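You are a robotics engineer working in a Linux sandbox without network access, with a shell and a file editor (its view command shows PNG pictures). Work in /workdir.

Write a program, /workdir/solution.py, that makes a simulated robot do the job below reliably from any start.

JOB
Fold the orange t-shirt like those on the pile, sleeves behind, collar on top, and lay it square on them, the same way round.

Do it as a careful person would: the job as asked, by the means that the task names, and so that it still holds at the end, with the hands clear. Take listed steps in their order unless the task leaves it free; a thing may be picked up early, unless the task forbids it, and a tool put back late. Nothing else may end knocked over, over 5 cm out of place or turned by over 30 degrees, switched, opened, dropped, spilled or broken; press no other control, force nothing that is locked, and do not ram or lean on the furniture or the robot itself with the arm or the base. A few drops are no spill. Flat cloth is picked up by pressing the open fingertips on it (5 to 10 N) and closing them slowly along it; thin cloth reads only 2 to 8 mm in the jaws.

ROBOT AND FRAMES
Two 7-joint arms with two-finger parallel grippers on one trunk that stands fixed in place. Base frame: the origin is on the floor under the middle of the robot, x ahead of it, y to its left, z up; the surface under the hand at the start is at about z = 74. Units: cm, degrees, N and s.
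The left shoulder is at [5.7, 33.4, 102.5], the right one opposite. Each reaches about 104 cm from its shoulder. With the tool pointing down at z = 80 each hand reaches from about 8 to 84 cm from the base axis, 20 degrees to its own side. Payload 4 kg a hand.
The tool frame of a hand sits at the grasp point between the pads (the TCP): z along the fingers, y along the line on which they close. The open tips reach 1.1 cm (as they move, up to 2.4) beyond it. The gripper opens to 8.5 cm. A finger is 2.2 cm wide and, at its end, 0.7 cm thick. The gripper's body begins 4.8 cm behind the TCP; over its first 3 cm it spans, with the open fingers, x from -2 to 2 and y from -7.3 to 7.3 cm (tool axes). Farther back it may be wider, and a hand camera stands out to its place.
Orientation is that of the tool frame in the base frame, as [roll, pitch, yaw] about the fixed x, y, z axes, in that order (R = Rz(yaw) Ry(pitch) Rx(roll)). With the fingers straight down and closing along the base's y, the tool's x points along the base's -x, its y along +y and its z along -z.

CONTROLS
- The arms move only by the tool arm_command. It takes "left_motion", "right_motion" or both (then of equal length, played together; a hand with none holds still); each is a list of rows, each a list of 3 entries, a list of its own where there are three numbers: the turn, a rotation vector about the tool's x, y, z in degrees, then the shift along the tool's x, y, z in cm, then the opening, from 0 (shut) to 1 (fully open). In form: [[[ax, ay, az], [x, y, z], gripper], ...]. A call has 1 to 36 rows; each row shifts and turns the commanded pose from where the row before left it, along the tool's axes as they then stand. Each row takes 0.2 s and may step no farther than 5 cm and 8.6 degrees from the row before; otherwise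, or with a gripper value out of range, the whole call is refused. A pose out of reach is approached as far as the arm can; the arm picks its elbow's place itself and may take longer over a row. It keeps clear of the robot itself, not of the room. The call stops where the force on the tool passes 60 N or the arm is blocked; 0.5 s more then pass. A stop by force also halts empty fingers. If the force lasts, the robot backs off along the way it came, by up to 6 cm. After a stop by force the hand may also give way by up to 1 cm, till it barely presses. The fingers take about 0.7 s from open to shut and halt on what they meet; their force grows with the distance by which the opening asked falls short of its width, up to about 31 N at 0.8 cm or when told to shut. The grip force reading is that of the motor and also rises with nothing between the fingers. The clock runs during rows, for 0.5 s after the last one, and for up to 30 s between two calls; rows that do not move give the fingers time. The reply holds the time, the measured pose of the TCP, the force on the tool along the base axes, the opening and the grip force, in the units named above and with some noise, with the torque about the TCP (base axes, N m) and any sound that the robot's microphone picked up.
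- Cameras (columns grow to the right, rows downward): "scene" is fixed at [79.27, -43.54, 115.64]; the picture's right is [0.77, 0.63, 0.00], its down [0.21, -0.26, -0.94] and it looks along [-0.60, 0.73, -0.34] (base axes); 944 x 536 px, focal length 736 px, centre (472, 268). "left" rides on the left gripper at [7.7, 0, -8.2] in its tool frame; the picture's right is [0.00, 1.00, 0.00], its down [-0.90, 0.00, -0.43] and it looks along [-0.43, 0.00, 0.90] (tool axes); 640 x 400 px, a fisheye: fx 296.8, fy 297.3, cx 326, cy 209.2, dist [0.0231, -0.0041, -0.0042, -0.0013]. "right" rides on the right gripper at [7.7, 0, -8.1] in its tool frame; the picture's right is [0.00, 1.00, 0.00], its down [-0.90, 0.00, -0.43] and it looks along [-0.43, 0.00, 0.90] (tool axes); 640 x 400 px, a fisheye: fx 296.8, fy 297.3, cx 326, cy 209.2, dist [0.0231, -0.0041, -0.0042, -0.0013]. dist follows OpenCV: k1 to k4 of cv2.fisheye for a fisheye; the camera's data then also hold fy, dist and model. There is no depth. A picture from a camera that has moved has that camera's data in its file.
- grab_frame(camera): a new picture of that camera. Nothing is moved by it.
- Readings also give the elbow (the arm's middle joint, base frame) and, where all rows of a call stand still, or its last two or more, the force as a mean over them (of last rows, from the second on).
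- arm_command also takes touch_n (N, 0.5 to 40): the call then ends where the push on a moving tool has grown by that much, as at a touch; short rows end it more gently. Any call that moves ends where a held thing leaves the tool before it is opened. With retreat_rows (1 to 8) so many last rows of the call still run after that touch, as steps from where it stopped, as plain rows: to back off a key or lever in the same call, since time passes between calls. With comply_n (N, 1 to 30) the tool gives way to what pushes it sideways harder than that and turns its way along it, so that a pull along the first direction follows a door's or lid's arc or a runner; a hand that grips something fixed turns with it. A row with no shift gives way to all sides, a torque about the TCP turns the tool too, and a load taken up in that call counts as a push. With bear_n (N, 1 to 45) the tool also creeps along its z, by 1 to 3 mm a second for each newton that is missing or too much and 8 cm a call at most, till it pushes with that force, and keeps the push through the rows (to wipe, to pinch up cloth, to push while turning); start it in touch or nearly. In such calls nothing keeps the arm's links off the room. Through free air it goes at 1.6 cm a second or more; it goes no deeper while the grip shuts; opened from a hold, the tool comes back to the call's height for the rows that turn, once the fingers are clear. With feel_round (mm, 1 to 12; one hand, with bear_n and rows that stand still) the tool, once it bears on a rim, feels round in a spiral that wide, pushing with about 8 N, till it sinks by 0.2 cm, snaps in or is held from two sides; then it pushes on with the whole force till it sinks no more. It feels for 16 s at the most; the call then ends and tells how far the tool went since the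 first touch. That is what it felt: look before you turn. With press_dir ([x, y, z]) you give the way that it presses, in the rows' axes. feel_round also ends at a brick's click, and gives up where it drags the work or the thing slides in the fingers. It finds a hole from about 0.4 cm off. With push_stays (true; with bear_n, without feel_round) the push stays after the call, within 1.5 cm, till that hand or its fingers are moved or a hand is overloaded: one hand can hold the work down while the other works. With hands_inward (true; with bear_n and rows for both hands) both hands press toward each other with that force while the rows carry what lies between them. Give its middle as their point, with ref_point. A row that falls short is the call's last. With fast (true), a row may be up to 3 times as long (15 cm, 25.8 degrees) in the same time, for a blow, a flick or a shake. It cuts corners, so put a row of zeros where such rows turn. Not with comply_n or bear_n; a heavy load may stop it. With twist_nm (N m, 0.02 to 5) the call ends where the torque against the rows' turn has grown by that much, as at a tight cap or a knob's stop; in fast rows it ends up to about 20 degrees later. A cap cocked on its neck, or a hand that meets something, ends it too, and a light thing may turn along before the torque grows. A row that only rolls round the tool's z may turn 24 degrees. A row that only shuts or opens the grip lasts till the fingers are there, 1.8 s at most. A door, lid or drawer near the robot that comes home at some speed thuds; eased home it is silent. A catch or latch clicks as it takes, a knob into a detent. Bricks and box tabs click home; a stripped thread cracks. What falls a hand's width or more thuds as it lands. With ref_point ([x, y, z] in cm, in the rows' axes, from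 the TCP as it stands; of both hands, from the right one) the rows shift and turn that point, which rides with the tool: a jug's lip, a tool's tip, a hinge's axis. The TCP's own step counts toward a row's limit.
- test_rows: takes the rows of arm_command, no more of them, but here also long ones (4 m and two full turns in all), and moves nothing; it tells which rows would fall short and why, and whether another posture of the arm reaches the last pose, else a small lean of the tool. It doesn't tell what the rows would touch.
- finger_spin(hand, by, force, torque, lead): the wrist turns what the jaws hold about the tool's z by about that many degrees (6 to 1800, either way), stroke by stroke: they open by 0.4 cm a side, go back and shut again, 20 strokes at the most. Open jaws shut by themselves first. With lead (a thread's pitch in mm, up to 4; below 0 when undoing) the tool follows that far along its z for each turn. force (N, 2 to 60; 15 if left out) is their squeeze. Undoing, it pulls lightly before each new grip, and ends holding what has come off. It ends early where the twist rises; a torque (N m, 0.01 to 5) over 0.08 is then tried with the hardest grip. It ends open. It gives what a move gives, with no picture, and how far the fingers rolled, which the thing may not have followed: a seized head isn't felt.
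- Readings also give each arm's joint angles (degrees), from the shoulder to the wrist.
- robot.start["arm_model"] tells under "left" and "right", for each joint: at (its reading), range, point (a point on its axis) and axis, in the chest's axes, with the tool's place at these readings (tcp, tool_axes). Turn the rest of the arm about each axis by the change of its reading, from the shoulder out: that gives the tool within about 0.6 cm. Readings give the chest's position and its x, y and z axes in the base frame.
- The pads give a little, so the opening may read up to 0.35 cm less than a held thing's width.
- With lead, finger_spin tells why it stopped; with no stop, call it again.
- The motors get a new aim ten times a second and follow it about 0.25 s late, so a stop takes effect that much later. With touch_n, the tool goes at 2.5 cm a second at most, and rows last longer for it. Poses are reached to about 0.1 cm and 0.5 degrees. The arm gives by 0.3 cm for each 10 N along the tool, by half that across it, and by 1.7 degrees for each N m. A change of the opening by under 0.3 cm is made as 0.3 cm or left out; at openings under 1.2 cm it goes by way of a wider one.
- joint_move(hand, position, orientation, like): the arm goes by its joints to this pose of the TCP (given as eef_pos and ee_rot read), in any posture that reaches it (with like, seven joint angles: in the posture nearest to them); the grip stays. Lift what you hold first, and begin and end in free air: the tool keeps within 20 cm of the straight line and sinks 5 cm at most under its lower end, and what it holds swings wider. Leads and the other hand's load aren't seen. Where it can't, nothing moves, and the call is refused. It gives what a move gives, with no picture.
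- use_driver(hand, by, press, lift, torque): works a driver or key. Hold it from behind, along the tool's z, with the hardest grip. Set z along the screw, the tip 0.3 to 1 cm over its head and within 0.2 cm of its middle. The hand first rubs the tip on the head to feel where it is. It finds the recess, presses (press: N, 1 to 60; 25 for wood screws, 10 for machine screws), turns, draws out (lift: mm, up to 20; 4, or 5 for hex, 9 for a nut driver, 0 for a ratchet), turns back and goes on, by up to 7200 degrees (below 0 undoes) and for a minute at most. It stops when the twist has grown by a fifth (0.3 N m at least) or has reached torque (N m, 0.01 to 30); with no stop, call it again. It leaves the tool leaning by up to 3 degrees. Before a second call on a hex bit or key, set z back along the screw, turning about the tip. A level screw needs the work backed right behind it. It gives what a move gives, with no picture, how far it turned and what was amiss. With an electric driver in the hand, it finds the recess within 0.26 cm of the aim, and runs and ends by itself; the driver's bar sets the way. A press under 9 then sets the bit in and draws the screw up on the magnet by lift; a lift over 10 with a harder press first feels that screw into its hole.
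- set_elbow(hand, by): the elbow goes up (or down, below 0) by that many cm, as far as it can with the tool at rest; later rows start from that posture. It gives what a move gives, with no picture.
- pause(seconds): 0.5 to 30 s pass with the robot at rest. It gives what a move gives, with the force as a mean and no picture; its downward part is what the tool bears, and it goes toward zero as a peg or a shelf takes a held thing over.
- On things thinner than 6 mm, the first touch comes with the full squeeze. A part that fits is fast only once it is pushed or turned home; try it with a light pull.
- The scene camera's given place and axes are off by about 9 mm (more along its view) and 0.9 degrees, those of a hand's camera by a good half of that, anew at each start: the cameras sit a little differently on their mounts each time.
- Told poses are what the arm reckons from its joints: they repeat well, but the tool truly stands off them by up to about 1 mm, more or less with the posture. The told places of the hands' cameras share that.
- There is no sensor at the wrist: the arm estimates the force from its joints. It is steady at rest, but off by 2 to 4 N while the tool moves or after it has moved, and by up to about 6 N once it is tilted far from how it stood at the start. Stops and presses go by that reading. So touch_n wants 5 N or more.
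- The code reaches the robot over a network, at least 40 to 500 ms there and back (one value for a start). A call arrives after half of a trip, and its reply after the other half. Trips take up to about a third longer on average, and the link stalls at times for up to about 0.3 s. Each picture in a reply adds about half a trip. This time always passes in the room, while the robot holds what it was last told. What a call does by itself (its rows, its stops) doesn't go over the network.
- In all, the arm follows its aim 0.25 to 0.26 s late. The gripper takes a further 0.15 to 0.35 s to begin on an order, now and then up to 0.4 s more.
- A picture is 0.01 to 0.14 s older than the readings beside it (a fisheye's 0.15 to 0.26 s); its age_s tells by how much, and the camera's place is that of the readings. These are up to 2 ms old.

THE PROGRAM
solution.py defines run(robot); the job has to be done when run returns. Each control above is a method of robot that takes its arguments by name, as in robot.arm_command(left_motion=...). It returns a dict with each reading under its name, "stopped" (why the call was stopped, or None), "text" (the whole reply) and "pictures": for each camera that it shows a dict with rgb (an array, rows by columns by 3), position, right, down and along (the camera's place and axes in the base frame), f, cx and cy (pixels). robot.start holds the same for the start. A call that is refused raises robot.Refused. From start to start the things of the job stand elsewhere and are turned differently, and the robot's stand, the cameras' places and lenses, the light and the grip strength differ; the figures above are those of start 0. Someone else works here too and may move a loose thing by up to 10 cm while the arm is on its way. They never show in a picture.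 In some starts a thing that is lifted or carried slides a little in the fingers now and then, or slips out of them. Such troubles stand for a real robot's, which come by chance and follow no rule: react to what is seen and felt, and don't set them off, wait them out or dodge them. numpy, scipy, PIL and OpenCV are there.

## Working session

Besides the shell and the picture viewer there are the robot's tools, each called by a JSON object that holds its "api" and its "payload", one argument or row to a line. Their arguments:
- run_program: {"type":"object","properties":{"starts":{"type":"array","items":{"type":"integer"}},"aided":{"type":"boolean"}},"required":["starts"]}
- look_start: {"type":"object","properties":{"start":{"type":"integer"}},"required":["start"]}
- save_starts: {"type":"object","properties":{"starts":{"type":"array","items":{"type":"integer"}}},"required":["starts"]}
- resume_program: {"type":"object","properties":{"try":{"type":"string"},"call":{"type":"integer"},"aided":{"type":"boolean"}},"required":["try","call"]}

Start 0 reads:
t: 0.0
left_eef_pos: [46.54, 28.07, 105.59]
left_ee_rot: [-180.0, 0.0, 180.0]
left_force: [0.0, 0.0, 0.0]
left_wrist_torque: [0.0, 0.0, 0.0]
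left_width: 8.53
left_gripper_force: 0.0
left_joint angles: [-37.5, 27.5, -68.8, 87.1, 25.7, 83.0, 147.8]
left_elbow: [20.4, 45.19, 140.1]
right_eef_pos: [43.52, -14.87, 107.78]
right_ee_rot: [180.0, 0.0, -180.0]
right_force: [0.0, 0.0, 0.0]
right_wrist_torque: [0.0, 0.0, 0.0]
right_width: 8.53
right_gripper_force: 0.0
right_joint angles: [-4.1, 19.2, -42.3, 82.6, 12.9, 83.1, 141.8]
right_elbow: [19.41, -34.7, 142.39]
chest position: [-0.0, -0.01, 102.48]
chest axes: [[1.0, 0.0, 0.0], [0.0, 1.0, 0.0], [0.0, 0.0, 1.0]]
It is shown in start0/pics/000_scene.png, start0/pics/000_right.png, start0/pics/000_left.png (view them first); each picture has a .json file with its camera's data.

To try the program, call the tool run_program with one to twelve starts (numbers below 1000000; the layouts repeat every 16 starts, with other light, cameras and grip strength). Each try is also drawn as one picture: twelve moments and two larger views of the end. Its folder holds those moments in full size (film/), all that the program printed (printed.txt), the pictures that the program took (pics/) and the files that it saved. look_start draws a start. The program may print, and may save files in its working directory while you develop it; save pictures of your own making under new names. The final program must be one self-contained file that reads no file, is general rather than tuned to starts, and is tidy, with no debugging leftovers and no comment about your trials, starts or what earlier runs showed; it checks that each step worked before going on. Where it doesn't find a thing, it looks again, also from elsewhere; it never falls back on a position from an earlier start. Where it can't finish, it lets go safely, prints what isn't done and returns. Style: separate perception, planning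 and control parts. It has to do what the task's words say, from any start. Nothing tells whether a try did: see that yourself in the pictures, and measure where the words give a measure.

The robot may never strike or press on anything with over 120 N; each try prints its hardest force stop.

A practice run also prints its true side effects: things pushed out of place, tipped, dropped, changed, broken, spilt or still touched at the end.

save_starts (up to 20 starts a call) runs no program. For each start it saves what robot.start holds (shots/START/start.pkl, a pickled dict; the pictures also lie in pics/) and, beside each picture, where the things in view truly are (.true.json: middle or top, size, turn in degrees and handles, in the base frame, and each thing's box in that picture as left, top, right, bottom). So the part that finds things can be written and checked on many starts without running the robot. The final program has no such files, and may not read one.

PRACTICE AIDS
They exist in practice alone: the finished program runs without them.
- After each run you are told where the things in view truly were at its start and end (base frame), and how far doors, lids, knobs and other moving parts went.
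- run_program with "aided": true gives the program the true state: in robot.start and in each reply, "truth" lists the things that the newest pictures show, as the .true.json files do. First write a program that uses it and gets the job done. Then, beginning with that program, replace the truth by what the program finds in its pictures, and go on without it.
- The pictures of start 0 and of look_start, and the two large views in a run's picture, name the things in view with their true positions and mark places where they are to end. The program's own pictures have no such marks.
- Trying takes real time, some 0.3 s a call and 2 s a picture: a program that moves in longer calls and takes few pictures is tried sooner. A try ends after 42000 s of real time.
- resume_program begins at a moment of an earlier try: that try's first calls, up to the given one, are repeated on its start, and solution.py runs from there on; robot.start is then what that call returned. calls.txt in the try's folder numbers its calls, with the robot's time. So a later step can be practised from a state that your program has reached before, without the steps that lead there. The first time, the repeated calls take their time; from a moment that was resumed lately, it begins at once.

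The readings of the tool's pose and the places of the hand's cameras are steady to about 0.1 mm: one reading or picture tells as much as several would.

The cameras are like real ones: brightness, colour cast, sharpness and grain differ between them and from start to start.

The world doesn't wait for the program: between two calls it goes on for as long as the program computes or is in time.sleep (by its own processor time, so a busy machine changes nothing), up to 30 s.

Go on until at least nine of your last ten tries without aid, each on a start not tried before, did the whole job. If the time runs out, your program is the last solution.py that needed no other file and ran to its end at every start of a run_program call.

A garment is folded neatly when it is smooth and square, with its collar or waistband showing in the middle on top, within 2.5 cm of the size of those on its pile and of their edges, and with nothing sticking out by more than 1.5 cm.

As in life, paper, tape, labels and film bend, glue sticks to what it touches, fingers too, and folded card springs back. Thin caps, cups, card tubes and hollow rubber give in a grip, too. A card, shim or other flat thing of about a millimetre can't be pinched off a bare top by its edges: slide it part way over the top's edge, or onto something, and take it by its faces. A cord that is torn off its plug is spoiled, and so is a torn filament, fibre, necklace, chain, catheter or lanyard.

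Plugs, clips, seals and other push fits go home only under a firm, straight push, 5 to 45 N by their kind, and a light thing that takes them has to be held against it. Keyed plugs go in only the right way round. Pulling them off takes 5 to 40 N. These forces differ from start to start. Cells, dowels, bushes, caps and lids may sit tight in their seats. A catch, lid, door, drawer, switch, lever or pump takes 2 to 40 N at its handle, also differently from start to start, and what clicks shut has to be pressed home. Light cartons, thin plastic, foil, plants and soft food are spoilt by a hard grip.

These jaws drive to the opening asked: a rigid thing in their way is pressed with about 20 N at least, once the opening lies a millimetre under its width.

```bash
cd /workdir; ls -laR . | head -50; cat start0/pics/*.json; nproc; free -g; python3 -c "import cv2, scipy, numpy; print(cv2.__version__, scipy.__version__, numpy.__version__)"
```

```text
.:
total 16
drwxr-xr-x  4 agent agent 4096 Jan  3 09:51 .
drwxr-xr-x 22 root  root  4096 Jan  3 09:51 ..
drwxr-xr-x  2 agent agent 4096 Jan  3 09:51 pics
drwxr-xr-x  3 agent agent 4096 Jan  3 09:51 start0

./pics:
total 8
drwxr-xr-x 2 agent agent 4096 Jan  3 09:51 .
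drwxr-xr-x 4 agent agent 4096 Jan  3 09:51 ..

./start0:
total 12
drwxr-xr-x 3 agent agent 4096 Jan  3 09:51 .
drwxr-xr-x 4 agent agent 4096 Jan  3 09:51 ..
drwxr-xr-x 2 agent agent 4096 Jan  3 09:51 pics

./start0/pics:
total 1392
drwxr-xr-x 2 agent agent   4096 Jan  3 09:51 .
drwxr-xr-x 3 agent agent   4096 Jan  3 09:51 ..
-rw-r--r-- 1 agent agent    273 Jan  1  1970 000_left.json
-rw-r--r-- 1 agent agent 390641 Jan  1  1970 000_left.png
-rw-r--r-- 1 agent agent    272 Jan  1  1970 000_right.json
-rw-r--r-- 1 agent agent 340125 Jan  1  1970 000_right.png
-rw-r--r-- 1 agent agent    196 Jan  1  1970 000_scene.json
-rw-r--r-- 1 agent agent 667489 Jan  1  1970 000_scene.png
{"position": [38.82, 27.98, 113.73], "right": [0.0005, 1.0, -0.0001], "down": [0.9028, -0.0004, 0.4302], "along": [0.4301, -0.0003, -0.9028], "f": 296.8, "cx": 326.0, "cy": 209.2, "fy": 297.3, "dist": [0.0231, -0.0041, -0.0042, -0.0013], "model": "fisheye", "age_s": 0.192}{"position": [35.83, -14.87, 115.86], "right": [0.0009, 1.0, 0.0009], "down": [0.9028, -0.0012, 0.4301], "along": [0.4301, 0.0004, -0.9028], "f": 296.8, "cx": 326.0, "cy": 209.2, "fy": 297.3, "dist": [0.0231, -0.0041, -0.0042, -0.0013], "model": "fisheye", "age_s": 0.208}{"position": [79.27, -43.54, 115.64], "right": [0.7748, 0.6322, 0.0], "down": [0.2125, -0.2604, -0.9418], "along": [-0.5954, 0.7297, -0.3361], "f": 736.3, "cx": 472.0, "cy": 268.0, "age_s": 0.096}2
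               total        used        free      shared  buff/cache   available
Mem:               3           0           3           0           0           3
Swap:              0           0           0
4.12.0 1.16.1 2.3.5
```

View /workdir/start0/pics/000_scene.png

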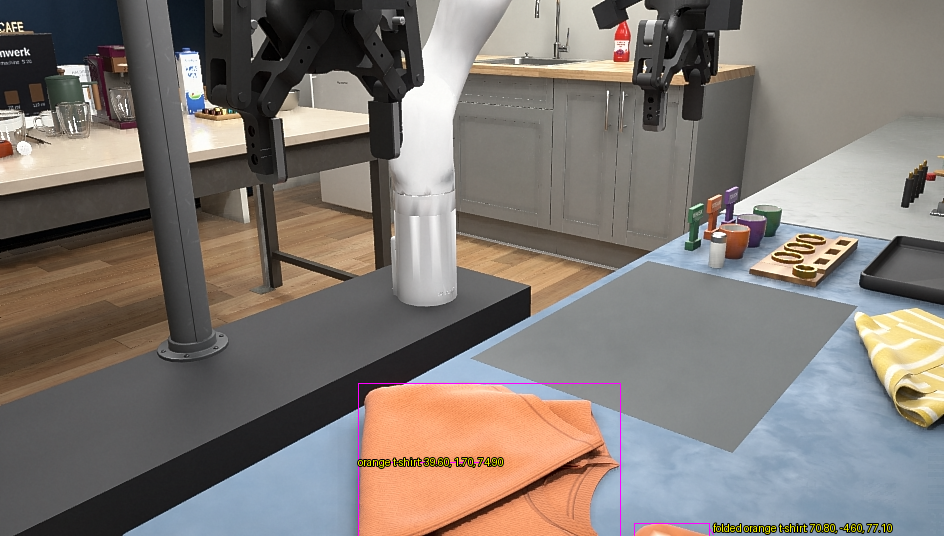

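View /workdir/start0/pics/000_right.png

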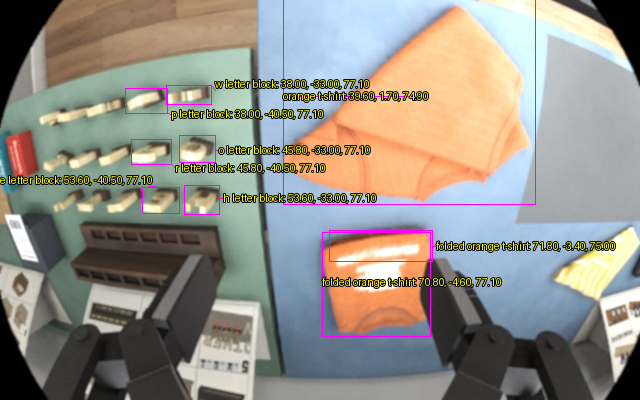

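View /workdir/start0/pics/000_left.png

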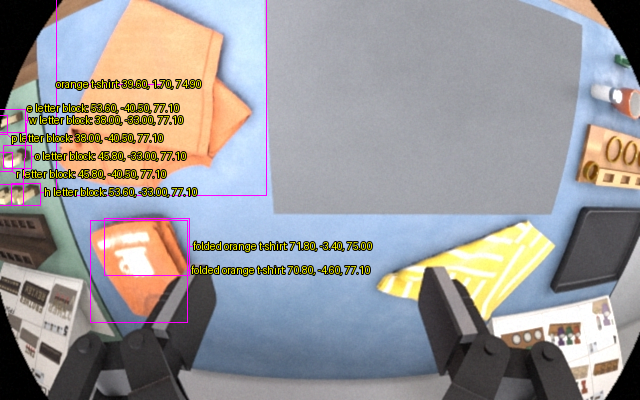

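{"api": "save_starts", "payload": {
  "starts": [0,1,2,3,4,5,6,7,8,9,10,11,12,13,14,15]
}}

```text
shots/0: start.pkl, pics/000_scene.true.json, pics/000_right.true.json, pics/000_left.true.json
shots/1: start.pkl, pics/000_scene.true.json, pics/000_right.true.json, pics/000_left.true.json
shots/2: start.pkl, pics/000_scene.true.json, pics/000_right.true.json, pics/000_left.true.json
shots/3: start.pkl, pics/000_scene.true.json, pics/000_right.true.json, pics/000_left.true.json
shots/4: start.pkl, pics/000_scene.true.json, pics/000_right.true.json, pics/000_left.true.json
shots/5: start.pkl, pics/000_scene.true.json, pics/000_right.true.json, pics/000_left.true.json
shots/6: start.pkl, pics/000_scene.true.json, pics/000_right.true.json, pics/000_left.true.json
shots/7: start.pkl, pics/000_scene.true.json, pics/000_right.true.json, pics/000_left.true.json
shots/8: start.pkl, pics/000_scene.true.json, pics/000_right.true.json, pics/000_left.true.json
shots/9: start.pkl, pics/000_scene.true.json, pics/000_right.true.json, pics/000_left.true.json
shots/10: start.pkl, pics/000_scene.true.json, pics/000_right.true.json, pics/000_left.true.json
shots/11: start.pkl, pics/000_scene.true.json, pics/000_right.true.json, pics/000_left.true.json
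shots/12: start.pkl, pics/000_scene.true.json, pics/000_right.true.json, pics/000_left.true.json
shots/13: start.pkl, pics/000_scene.true.json, pics/000_right.true.json, pics/000_left.true.json
shots/14: start.pkl, pics/000_scene.true.json, pics/000_right.true.json, pics/000_left.true.json
shots/15: start.pkl, pics/000_scene.true.json, pics/000_right.true.json, pics/000_left.true.json
```

{"api": "look_start", "payload": {
  "start": 1
}}

```text
t: 0.0
left_eef_pos: [47.98, 25.45, 105.51]
left_ee_rot: [180.0, 0.0, 179.9]
left_force: [0.0, 0.0, 0.0]
left_wrist_torque: [0.0, 0.0, 0.0]
left_width: 8.52
left_gripper_force: 0.0
left_joint angles: [-12.5, 19.3, -31.8, 84.5, 10.3, 79.1, 160.2]
left_elbow: [19.1, 36.61, 142.31]
right_eef_pos: [47.9, -25.69, 100.07]
right_ee_rot: [180.0, 0.0, 180.0]
right_force: [0.0, 0.0, 0.0]
right_wrist_torque: [0.0, 0.0, 0.0]
right_width: 8.52
right_gripper_force: 0.0
right_joint angles: [-25.9, 27.3, -53.6, 91.6, 22.7, 72.7, 148.5]
right_elbow: [22.6, -41.99, 140.1]
chest position: [-0.0, -0.01, 102.47]
chest axes: [[1.0, 0.0, 0.0], [0.0, 1.0, 0.0], [0.0, 0.0, 1.0]]
pictures: runs/002_start1/pics/000_scene.png, runs/002_start1/pics/000_right.png, runs/002_start1/pics/000_left.png
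```

```bash
cd /workdir; ls shots/0 shots/0/pics; cat shots/0/pics/000_right.true.json; echo; python3 -c "
import pickle
s=pickle.load(open('shots/0/start.pkl','rb'))
for k,v in s.items():
    if k=='pictures':
        for c,p in v.items(): print(c,{a:(b if a!='rgb' else b.shape) for a,b in p.items()})
    else: print(k,repr(v))
"
python3 - <<'E'
import cv2,numpy as np
for g in range(4):
    rows=[]
    for s in range(4*g,4*g+4):
        ims=[cv2.imread(f'shots/{s}/pics/000_{c}.png') for c in ('scene','right','left')]
        ims[0]=cv2.resize(ims[0],(704,400))
        r=np.hstack(ims); cv2.putText(r,str(s),(10,30),0,1,(0,0,255),2); rows.append(r)
    cv2.imwrite(f'/tmp/m{g}.png',np.vstack(rows))
E
```

```text
shots/0:
pics
start.pkl

shots/0/pics:
000_left.json
000_left.png
000_left.true.json
000_right.json
000_right.png
000_right.true.json
000_scene.json
000_scene.png
000_scene.true.json
{"time_s": 0.0, "things": [{"name": "orange t-shirt", "centre": [39.6, 1.7, 74.9], "corners": [[25.2, 2.6, 76.3], [48.5, -20.6, 74.2], [55.0, 1.1, 74.2], [43.7, 18.6, 75.0]], "top_z": 77.5, "own_corners": [[42.4, 3.5, 74.8], [49.3, 11.9, 75.5], [49.6, -20.0, 74.1], [49.1, 9.2, 74.8]], "lies_open": 0.46, "neck": [51.7, 5.7, 74.2], "box": [283, -6, 535, 204]}, {"name": "o letter block", "centre": [45.8, -33.0, 77.1], "size": [3.5, 1.8, 6.2], "yaw": -109.0, "tilt": 0, "foot_top_z": [74.0, 80.2], "box": [179, 135, 215, 162]}, {"name": "w letter block", "centre": [38.0, -33.0, 77.1], "size": [3.5, 1.8, 6.2], "yaw": -88.0, "tilt": 0, "foot_top_z": [74.0, 80.2], "box": [166, 85, 211, 104]}, {"name": "h letter block", "centre": [53.6, -33.0, 77.1], "size": [3.5, 1.8, 6.2], "yaw": -99.0, "tilt": 0, "foot_top_z": [74.0, 80.2], "box": [184, 185, 219, 214]}, {"name": "r letter block", "centre":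 [45.8, -40.5, 77.1], "size": [3.5, 1.8, 6.2], "yaw": 83.0, "tilt": 0, "foot_top_z": [74.0, 80.2], "box": [131, 139, 171, 164]}, {"name": "p letter block", "centre": [38.0, -40.5, 77.1], "size": [3.5, 1.8, 6.2], "yaw": -75.0, "tilt": 0, "foot_top_z": [74.0, 80.2], "box": [125, 88, 167, 113]}, {"name": "e letter block", "centre": [53.6, -40.5, 77.1], "size": [3.5, 1.8, 6.2], "yaw": -95.0, "tilt": 0, "foot_top_z": [74.0, 80.2], "box": [142, 187, 179, 213]}, {"name": "folded orange t-shirt", "centre": [70.8, -4.6, 77.1], "size": [18.9, 22.9, 2.1], "yaw": -79.0, "tilt": 0, "foot_top_z": [76.1, 78.2], "box": [322, 232, 430, 336]}, {"name": "folded orange t-shirt", "centre": [71.8, -3.4, 75.0], "size": [18.9, 22.9, 2.1], "yaw": -81.0, "tilt": 0, "foot_top_z": [73.8, 76.2], "box": [329, 230, 432, 261]}]}
stopped None
text 't: 0.0\nleft_eef_pos: [46.54, 28.07, 105.59]\nleft_ee_rot: [-180.0, 0.0, 180.0]\nleft_force: [0.0, 0.0, 0.0]\nleft_wrist_torque: [0.0, 0.0, 0.0]\nleft_width: 8.53\nleft_gripper_force: 0.0\nleft_joint angles: [-37.5, 27.5, -68.8, 87.1, 25.7, 83.0, 147.8]\nleft_elbow: [20.4, 45.19, 140.1]\nright_eef_pos: [43.52, -14.87, 107.78]\nright_ee_rot: [180.0, 0.0, -180.0]\nright_force: [0.0, 0.0, 0.0]\nright_wrist_torque: [0.0, 0.0, 0.0]\nright_width: 8.53\nright_gripper_force: 0.0\nright_joint angles: [-4.1, 19.2, -42.3, 82.6, 12.9, 83.1, 141.8]\nright_elbow: [19.41, -34.7, 142.39]\nchest position: [-0.0, -0.01, 102.48]\nchest axes: [[1.0, 0.0, 0.0], [0.0, 1.0, 0.0], [0.0, 0.0, 1.0]]'
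t 0.0
left_eef_pos [46.54, 28.07, 105.59]
left_ee_rot [-180.0, 0.0, 180.0]
left_force [0.0, 0.0, 0.0]
left_wrist_torque [0.0, 0.0, 0.0]
left_width 8.53
left_gripper_force 0.0
left_joint angles [-37.5, 27.5, -68.8, 87.1, 25.7, 83.0, 147.8]
left_elbow [20.4, 45.19, 140.1]
right_eef_pos [43.52, -14.87, 107.78]
right_ee_rot [180.0, 0.0, -180.0]
right_force [0.0, 0.0, 0.0]
right_wrist_torque [0.0, 0.0, 0.0]
right_width 8.53
right_gripper_force 0.0
right_joint angles [-4.1, 19.2, -42.3, 82.6, 12.9, 83.1, 141.8]
right_elbow [19.41, -34.7, 142.39]
chest position [-0.0, -0.01, 102.48]
chest axes [[1.0, 0.0, 0.0], [0.0, 1.0, 0.0], [0.0, 0.0, 1.0]]
scene {'position': array([ 79.27, -43.54, 115.64]), 'right': array([0.7748, 0.6322, 0.    ]), 'down': array([ 0.2125, -0.2604, -0.9418]), 'along': array([-0.5954,  0.7297, -0.3361]), 'f': 736.3, 'cx': 472.0, 'cy': 268.0, 'age_s': 0.096, 'rgb': (536, 944, 3)}
right {'position': array([ 35.83, -14.87, 115.86]), 'right': array([9.e-04, 1.e+00, 9.e-04]), 'down': array([ 0.9028, -0.0012,  0.4301]), 'along': array([ 4.301e-01,  4.000e-04, -9.028e-01]), 'f': 296.8, 'cx': 326.0, 'cy': 209.2, 'fy': 297.3, 'dist': array([ 0.0231, -0.0041, -0.0042, -0.0013]), 'model': 'fisheye', 'age_s': 0.208, 'rgb': (400, 640, 3)}
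left {'position': array([ 38.82,  27.98, 113.73]), 'right': array([ 5.e-04,  1.e+00, -1.e-04]), 'down': array([ 9.028e-01, -4.000e-04,  4.302e-01]), 'along': array([ 4.301e-01, -3.000e-04, -9.028e-01]), 'f': 296.8, 'cx': 326.0, 'cy': 209.2, 'fy': 297.3, 'dist': array([ 0.0231, -0.0041, -0.0042, -0.0013]), 'model': 'fisheye', 'age_s': 0.192, 'rgb': (400, 640, 3)}
arm_model {'left': {'at': [-37.47, 27.49, -68.77, 87.05, 25.66, 82.99, 147.79], 'range': [[-175.0, 175.0], [-126.0, 126.0], [-175.0, 175.0], [2.0, 145.0], [-175.0, 175.0], [-117.0, 117.0], [-175.0, 175.0]], 'point': [[6.0, 33.0, -12.84], [5.67, 33.43, 0.0], [12.99, 39.84, 18.66], [20.42, 45.24, 37.6], [37.64, 33.71, 35.35], [46.53, 28.09, 34.06], [46.53, 28.06, 17.32]], 'axis': [[0.0, 0.0, -1.0], [-0.6084, 0.7936, 0.0], [0.3663, 0.2808, 0.8871], [0.436, 0.7905, -0.4302], [0.8398, -0.5292, -0.1213], [0.5331, 0.8461, -0.0004], [0.0005, -0.0008, -1.0]], 'slides': [False, False, False, False, False, False, False], 'tcp': [46.54, 28.05, 3.11], 'tool_axes': [[-1.0, 0.0001, -0.0005], [0.0001, 1.0, -0.0008], [0.0005, -0.0008, -1.0]]}, 'right': {'at': [-4.08, 19.22, -42.28, 82.63, 12.9, 83.08, 141.84], 'range': [[-175.0, 175.0], [-126.0, 126.0], [-175.0, 175.0], [2.0, 145.0], [-175.0, 175.0], [-117.0, 117.0], [-175.0, 175.0]], 'point': [[6.0, -33.0, -12.84], [5.96, -33.54, 0.0], [12.83, -34.67, 19.86], [19.37, -34.66, 39.87], [35.27, -21.38, 37.5], [43.53, -14.87, 36.22], [43.52, -14.86, 19.48]], 'axis': [[0.0, 0.0, 1.0], [0.0712, 0.9975, 0.0], [-0.3284, 0.0235, -0.9442], [-0.5809, 0.7833, 0.2215], [-0.7808, -0.6131, 0.1205], [-0.6176, 0.7865, -0.0002], [-0.0001, 0.0001, 1.0]], 'slides': [False, False, False, False, False, False, False], 'tcp': [43.52, -14.86, 5.27], 'tool_axes': [[-1.0, 0.0003, -0.0001], [0.0003, 1.0, -0.0001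], [0.0001, -0.0001, -1.0]]}}
```

View /tmp/m0.png

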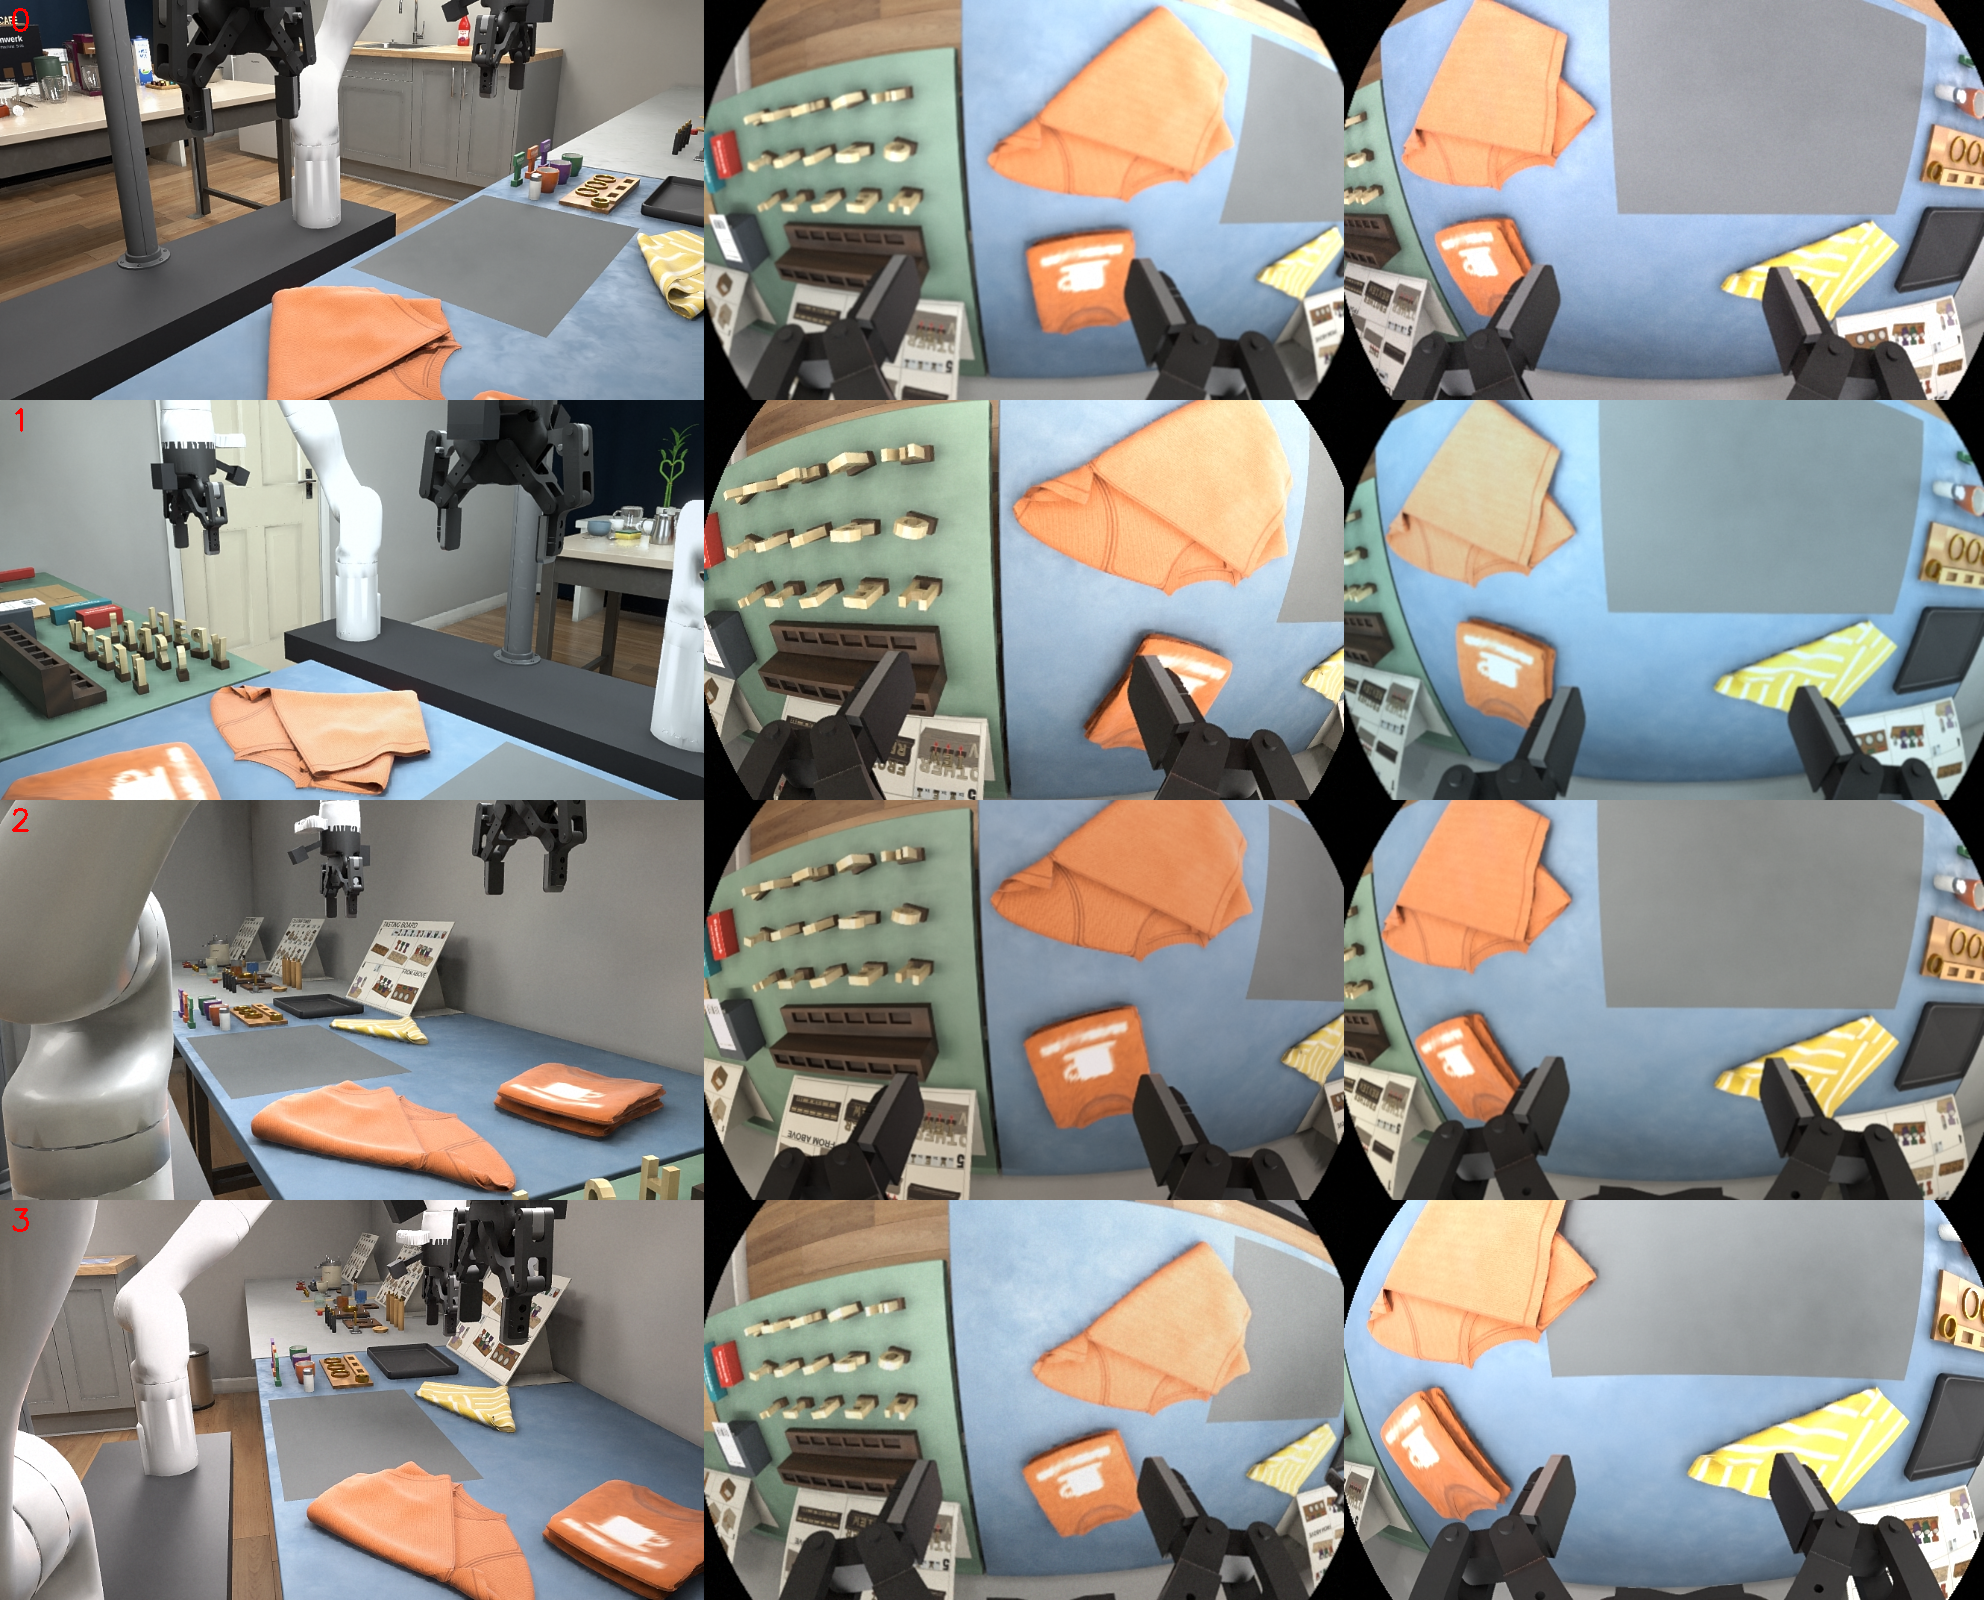

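View /tmp/m1.png

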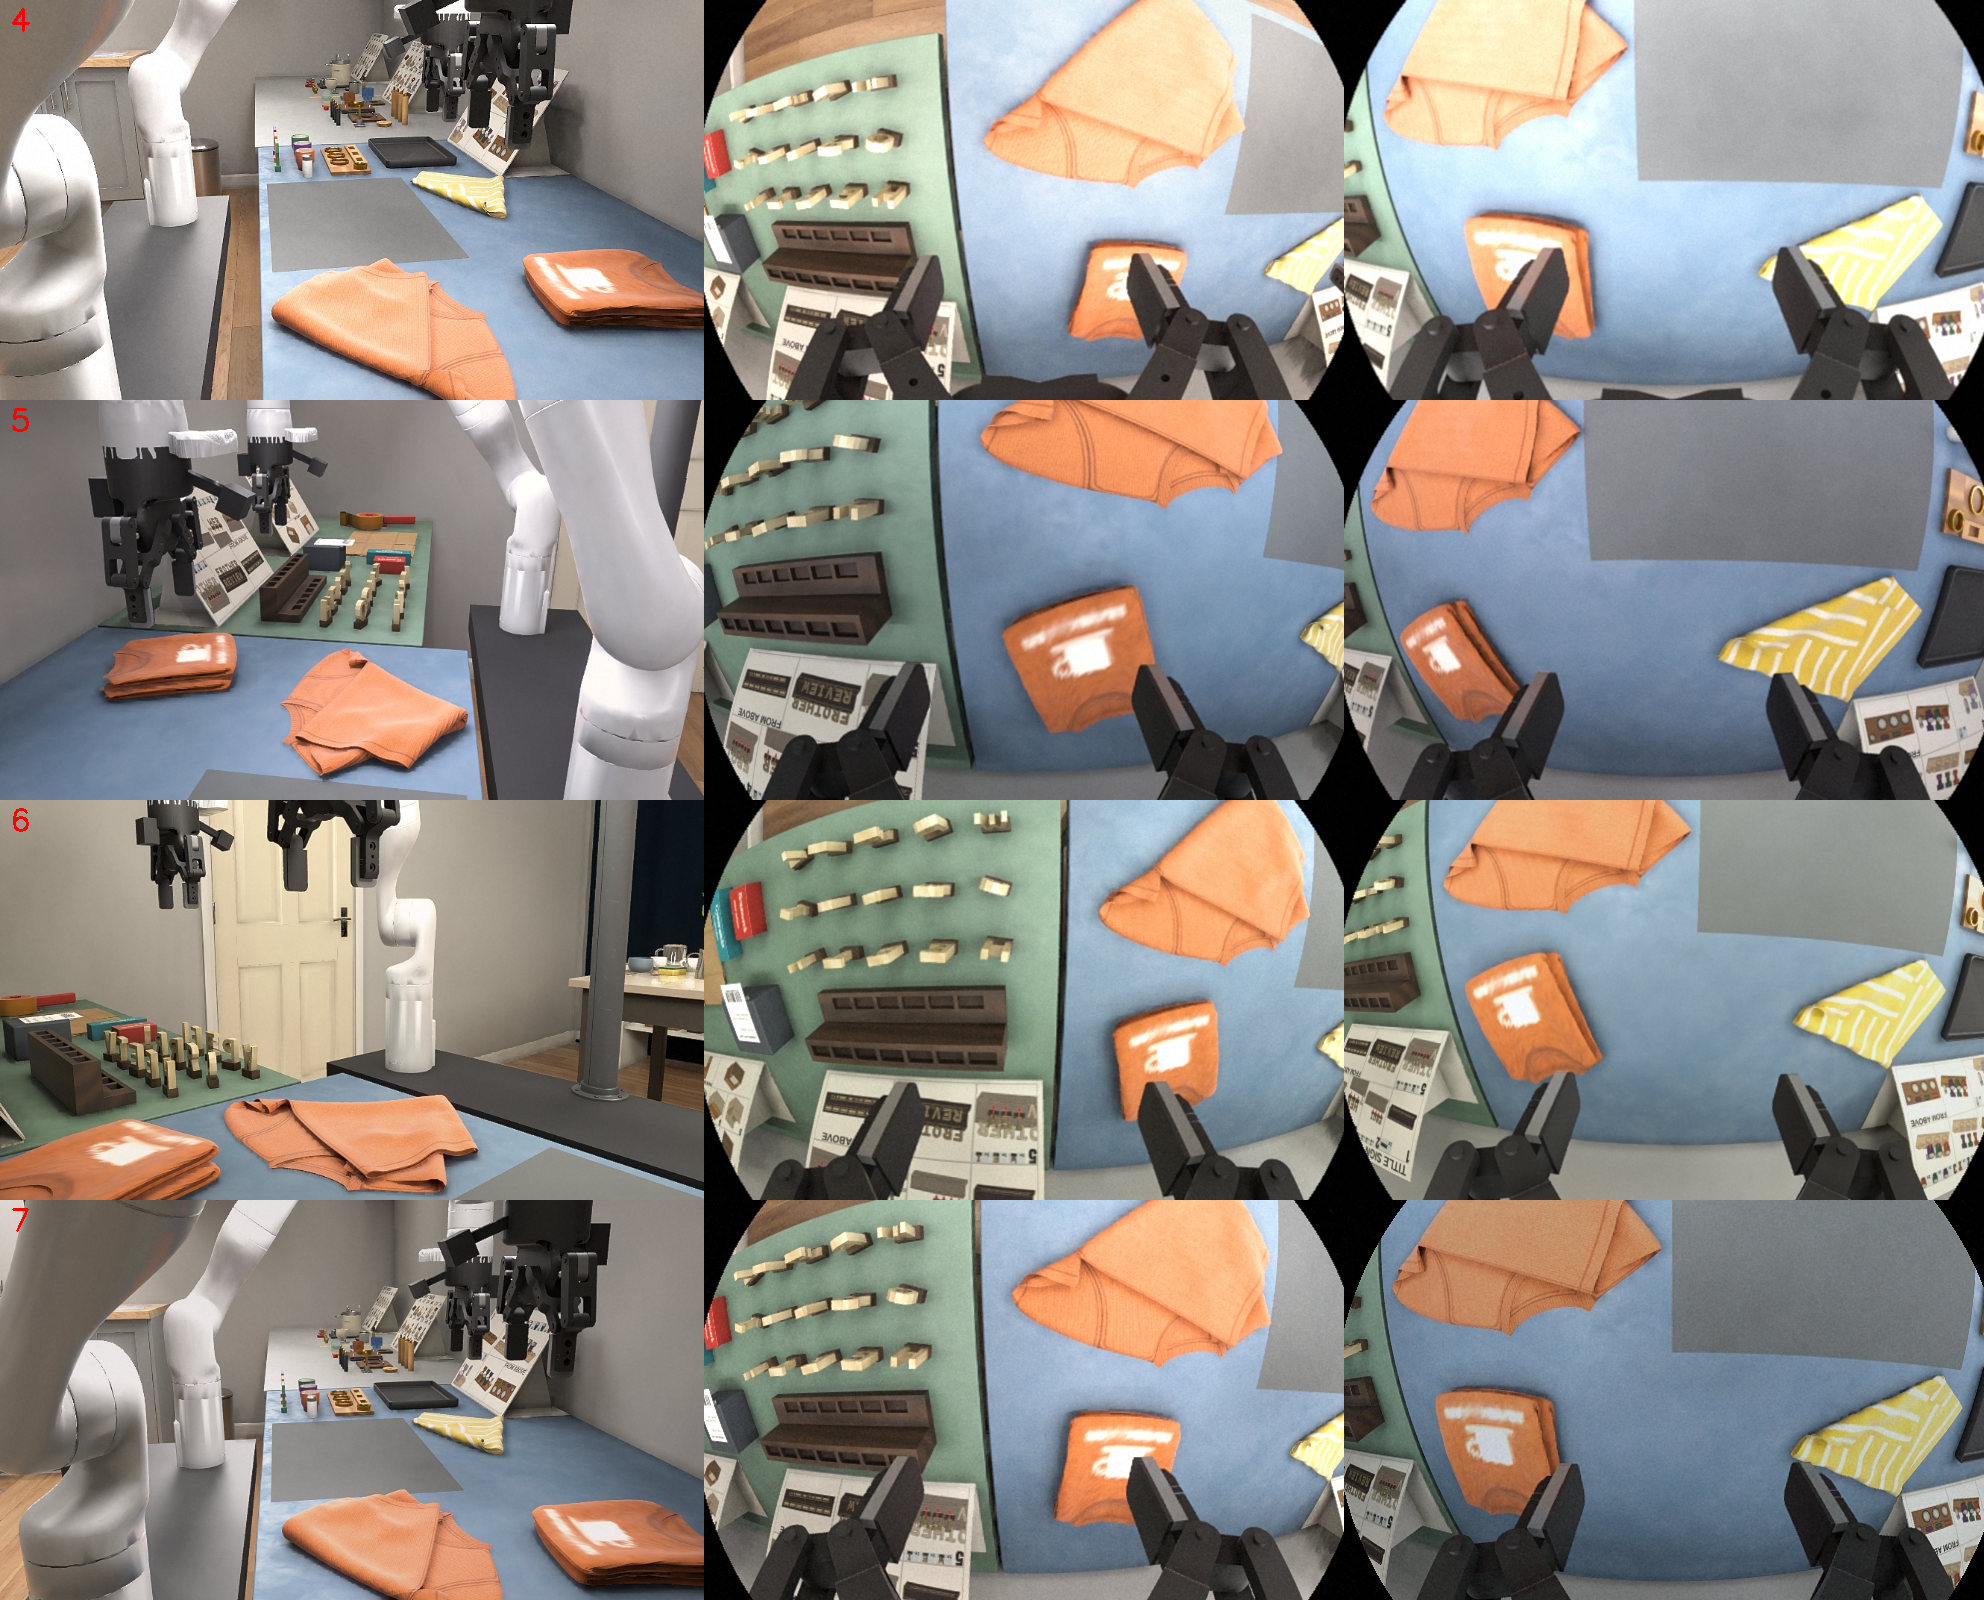

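```bash
cd /workdir; python3 - <<'E'
import json,pickle,cv2,numpy as np
for s in range(16):
    th={}
    for c in ('scene','right','left'):
        for t in json.load(open(f'shots/{s}/pics/000_{c}.true.json'))['things']:
            th[(t['name'],tuple(t['centre']))]=t
    print('--',s, sorted(set(k[0] for k in th if 'letter' not in k[0] and 'shirt' not in k[0])))
    for k,t in th.items():
        if k[0]=='orange t-shirt': print('  ',t['centre'],t['own_corners'],t['neck'],t['lies_open'],t['top_z'])
        elif 'shirt' in k[0]: print('     pile',t['centre'],t['size'],t['yaw'],t['foot_top_z'])
rows=[]
for g in range(4):
    ims=[]
    for s in (8+2*g,9+2*g):
        for c in ('right','left'):
            im=cv2.resize(cv2.imread(f'shots/{s}/pics/000_{c}.png'),(400,250),interpolation=cv2.INTER_AREA); cv2.putText(im,str(s),(10,30),0,1,(0,0,255),2); ims.append(im)
    rows.append(np.hstack(ims))
cv2.imwrite('/tmp/m2.png',np.vstack(rows))
E
```

```text
-- 0 []
   [39.6, 1.7, 74.9] [[42.4, 3.5, 74.8], [49.3, 11.9, 75.5], [49.6, -20.0, 74.1], [49.1, 9.2, 74.8]] [51.7, 5.7, 74.2] 0.46 77.5
     pile [70.8, -4.6, 77.1] [18.9, 22.9, 2.1] -79.0 [76.1, 78.2]
     pile [71.8, -3.4, 75.0] [18.9, 22.9, 2.1] -81.0 [73.8, 76.2]
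-- 1 ['stepped sign base']
   [39.8, -3.9, 74.9] [[42.8, -2.6, 74.8], [51.2, 4.5, 75.5], [45.8, -27.0, 74.1], [50.5, 1.9, 74.8]] [52.5, -2.0, 74.2] 0.46 77.5
     pile [72.0, -5.2, 77.1] [18.9, 22.9, 2.1] -106.0 [76.1, 78.2]
     pile [73.0, -5.2, 75.0] [18.9, 22.9, 2.1] -109.0 [73.8, 76.2]
-- 2 ['yellow bar towel']
   [38.0, -4.5, 74.9] [[40.8, -2.9, 74.8], [48.5, 4.9, 75.6], [46.0, -27.0, 74.1], [48.1, 2.2, 74.8]] [50.4, -1.4, 74.2] 0.46 77.5
     pile [71.8, -11.9, 77.1] [18.9, 22.9, 2.1] -71.0 [76.1, 78.2]
     pile [72.6, -11.0, 75.0] [18.9, 22.9, 2.1] -73.0 [73.8, 76.2]
-- 3 ['yellow bar towel']
   [42.1, 5.6, 74.9] [[44.9, 7.2, 74.8], [52.7, 14.9, 75.6], [50.1, -16.9, 74.1], [52.2, 12.3, 74.8]] [54.5, 8.6, 74.2] 0.46 77.5
     pile [71.8, -7.1, 77.1] [18.9, 22.9, 2.1] -65.0 [76.1, 78.2]
-- 4 ['yellow bar towel']
   [39.0, -11.9, 74.9] [[41.7, -10.1, 74.8], [48.9, -1.9, 75.5], [48.4, -33.8, 74.1], [48.6, -4.6, 74.8]] [51.1, -8.1, 74.2] 0.46 77.5
     pile [74.1, -11.5, 77.1] [18.9, 22.9, 2.1] -95.0 [76.1, 78.2]
     pile [75.1, -11.6, 75.0] [18.9, 22.9, 2.1] -98.0 [73.8, 76.2]
-- 5 ['stepped sign base', 'yellow bar towel']
   [33.8, 8.5, 74.9] [[36.5, 10.2, 74.9], [43.7, 18.5, 75.5], [43.2, -13.4, 74.1], [43.4, 15.8, 74.8]] [46.0, 12.3, 74.2] 0.46 77.5
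     pile [71.0, -0.3, 77.1] [18.9, 22.9, 2.1] -68.0 [76.1, 78.2]
     pile [71.8, 0.5, 75.0] [18.9, 22.9, 2.1] -71.0 [73.8, 76.2]
-- 6 ['leaflet', 'stepped sign base']
   [35.7, -12.6, 74.9] [[38.5, -10.8, 74.8], [45.6, -2.5, 75.5], [45.4, -34.4, 74.1], [45.3, -5.2, 74.8]] [47.8, -8.7, 74.2] 0.46 77.5
     pile [68.3, -21.0, 77.1] [18.9, 22.9, 2.1] -74.0 [76.1, 78.2]
     pile [69.2, -19.8, 75.0] [18.9, 22.9, 2.1] -76.0 [73.8, 76.2]
-- 7 ['stepped sign base', 'yellow bar towel']
   [36.0, -6.8, 74.9] [[39.0, -5.4, 74.8], [47.0, 2.0, 75.5], [43.0, -29.7, 74.1], [46.4, -0.6, 74.8]] [48.5, -4.4, 74.2] 0.46 77.5
     pile [68.6, -14.3, 77.1] [18.9, 22.9, 2.1] -93.0 [76.1, 78.2]
     pile [69.6, -14.3, 75.0] [18.9, 22.9, 2.1] -96.0 [73.8, 76.2]
-- 8 ['stepped sign base', 'yellow bar towel']
   [34.2, 5.9, 74.9] [[37.1, 7.5, 74.8], [44.7, 15.3, 75.5], [42.4, -16.5, 74.1], [44.3, 12.7, 74.8]] [46.6, 9.0, 74.2] 0.46 77.5
     pile [68.3, -3.5, 77.1] [18.9, 22.9, 2.1] -87.0 [76.1, 78.2]
     pile [69.4, -2.9, 75.0] [18.9, 22.9, 2.1] -89.0 [73.8, 76.2]
-- 9 []
   [34.5, 4.4, 74.9] [[37.2, 6.2, 74.8], [44.1, 14.7, 75.5], [44.7, -17.3, 74.1], [43.9, 12.0, 74.8]] [46.6, 8.5, 74.2] 0.46 77.5
     pile [67.2, -12.7, 77.1] [18.9, 22.9, 2.1] -71.0 [76.1, 78.2]
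     pile [68.1, -11.7, 75.0] [18.9, 22.9, 2.1] -74.0 [73.8, 76.2]
-- 10 ['stepped sign base', 'yellow bar towel']
   [38.0, 7.5, 74.9] [[40.8, 9.1, 74.8], [48.2, 17.2, 75.5], [46.8, -14.7, 74.1], [47.9, 14.5, 74.8]] [50.3, 10.9, 74.2] 0.46 77.5
     pile [74.1, 6.1, 77.1] [18.9, 22.9, 2.1] -104.0 [76.1, 78.2]
     pile [75.1, 6.1, 75.0] [18.9, 22.9, 2.1] -106.0 [73.8, 76.2]
-- 11 []
   [43.4, -9.7, 74.9] [[46.3, -8.2, 74.8], [54.1, -0.6, 75.5], [51.0, -32.4, 74.1], [53.6, -3.3, 74.8]] [55.8, -7.0, 74.2] 0.46 77.5
     pile [76.0, -12.4, 77.1] [18.9, 22.9, 2.1] -81.0 [76.1, 78.2]
     pile [77.1, -11.3, 75.0] [18.9, 22.9, 2.1] -83.0 [73.8, 76.2]
-- 12 ['yellow bar towel']
   [33.4, 13.5, 74.9] [[36.2, 15.1, 74.8], [43.8, 23.0, 75.5], [41.8, -8.9, 74.1], [43.4, 20.3, 74.8]] [45.7, 16.7, 74.2] 0.46 77.5
     pile [68.6, -2.1, 77.1] [18.9, 22.9, 2.1] -88.0 [76.1, 78.2]
     pile [69.6, -1.6, 75.0] [18.9, 22.9, 2.1] -90.0 [73.8, 76.2]
-- 13 []
   [45.3, -2.8, 74.9] [[48.2, -1.4, 74.8], [56.3, 5.9, 75.6], [52.0, -25.7, 74.1], [55.7, 3.3, 74.8]] [57.8, -0.5, 74.2] 0.46 77.5
-- 14 []
   [39.2, 2.9, 74.9] [[42.0, 4.6, 74.8], [49.2, 12.9, 75.6], [48.5, -19.1, 74.1], [48.9, 10.2, 74.8]] [51.4, 6.6, 74.2] 0.46 77.5
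     pile [72.4, -7.5, 77.1] [18.9, 22.9, 2.1] -114.0 [76.1, 78.2]
     pile [73.3, -7.0, 75.0] [18.9, 22.9, 2.1] -117.0 [73.8, 76.2]
-- 15 ['yellow bar towel']
   [39.9, 5.6, 74.9] [[42.8, 7.1, 74.8], [50.6, 14.7, 75.5], [47.5, -17.1, 74.1], [50.1, 12.0, 74.8]] [52.3, 8.3, 74.2] 0.46 77.5
     pile [74.6, -7.6, 77.1] [18.9, 22.9, 2.1] -96.0 [76.1, 78.2]
     pile [75.6, -7.9, 75.0] [18.9, 22.9, 2.1] -99.0 [73.8, 76.2]
```

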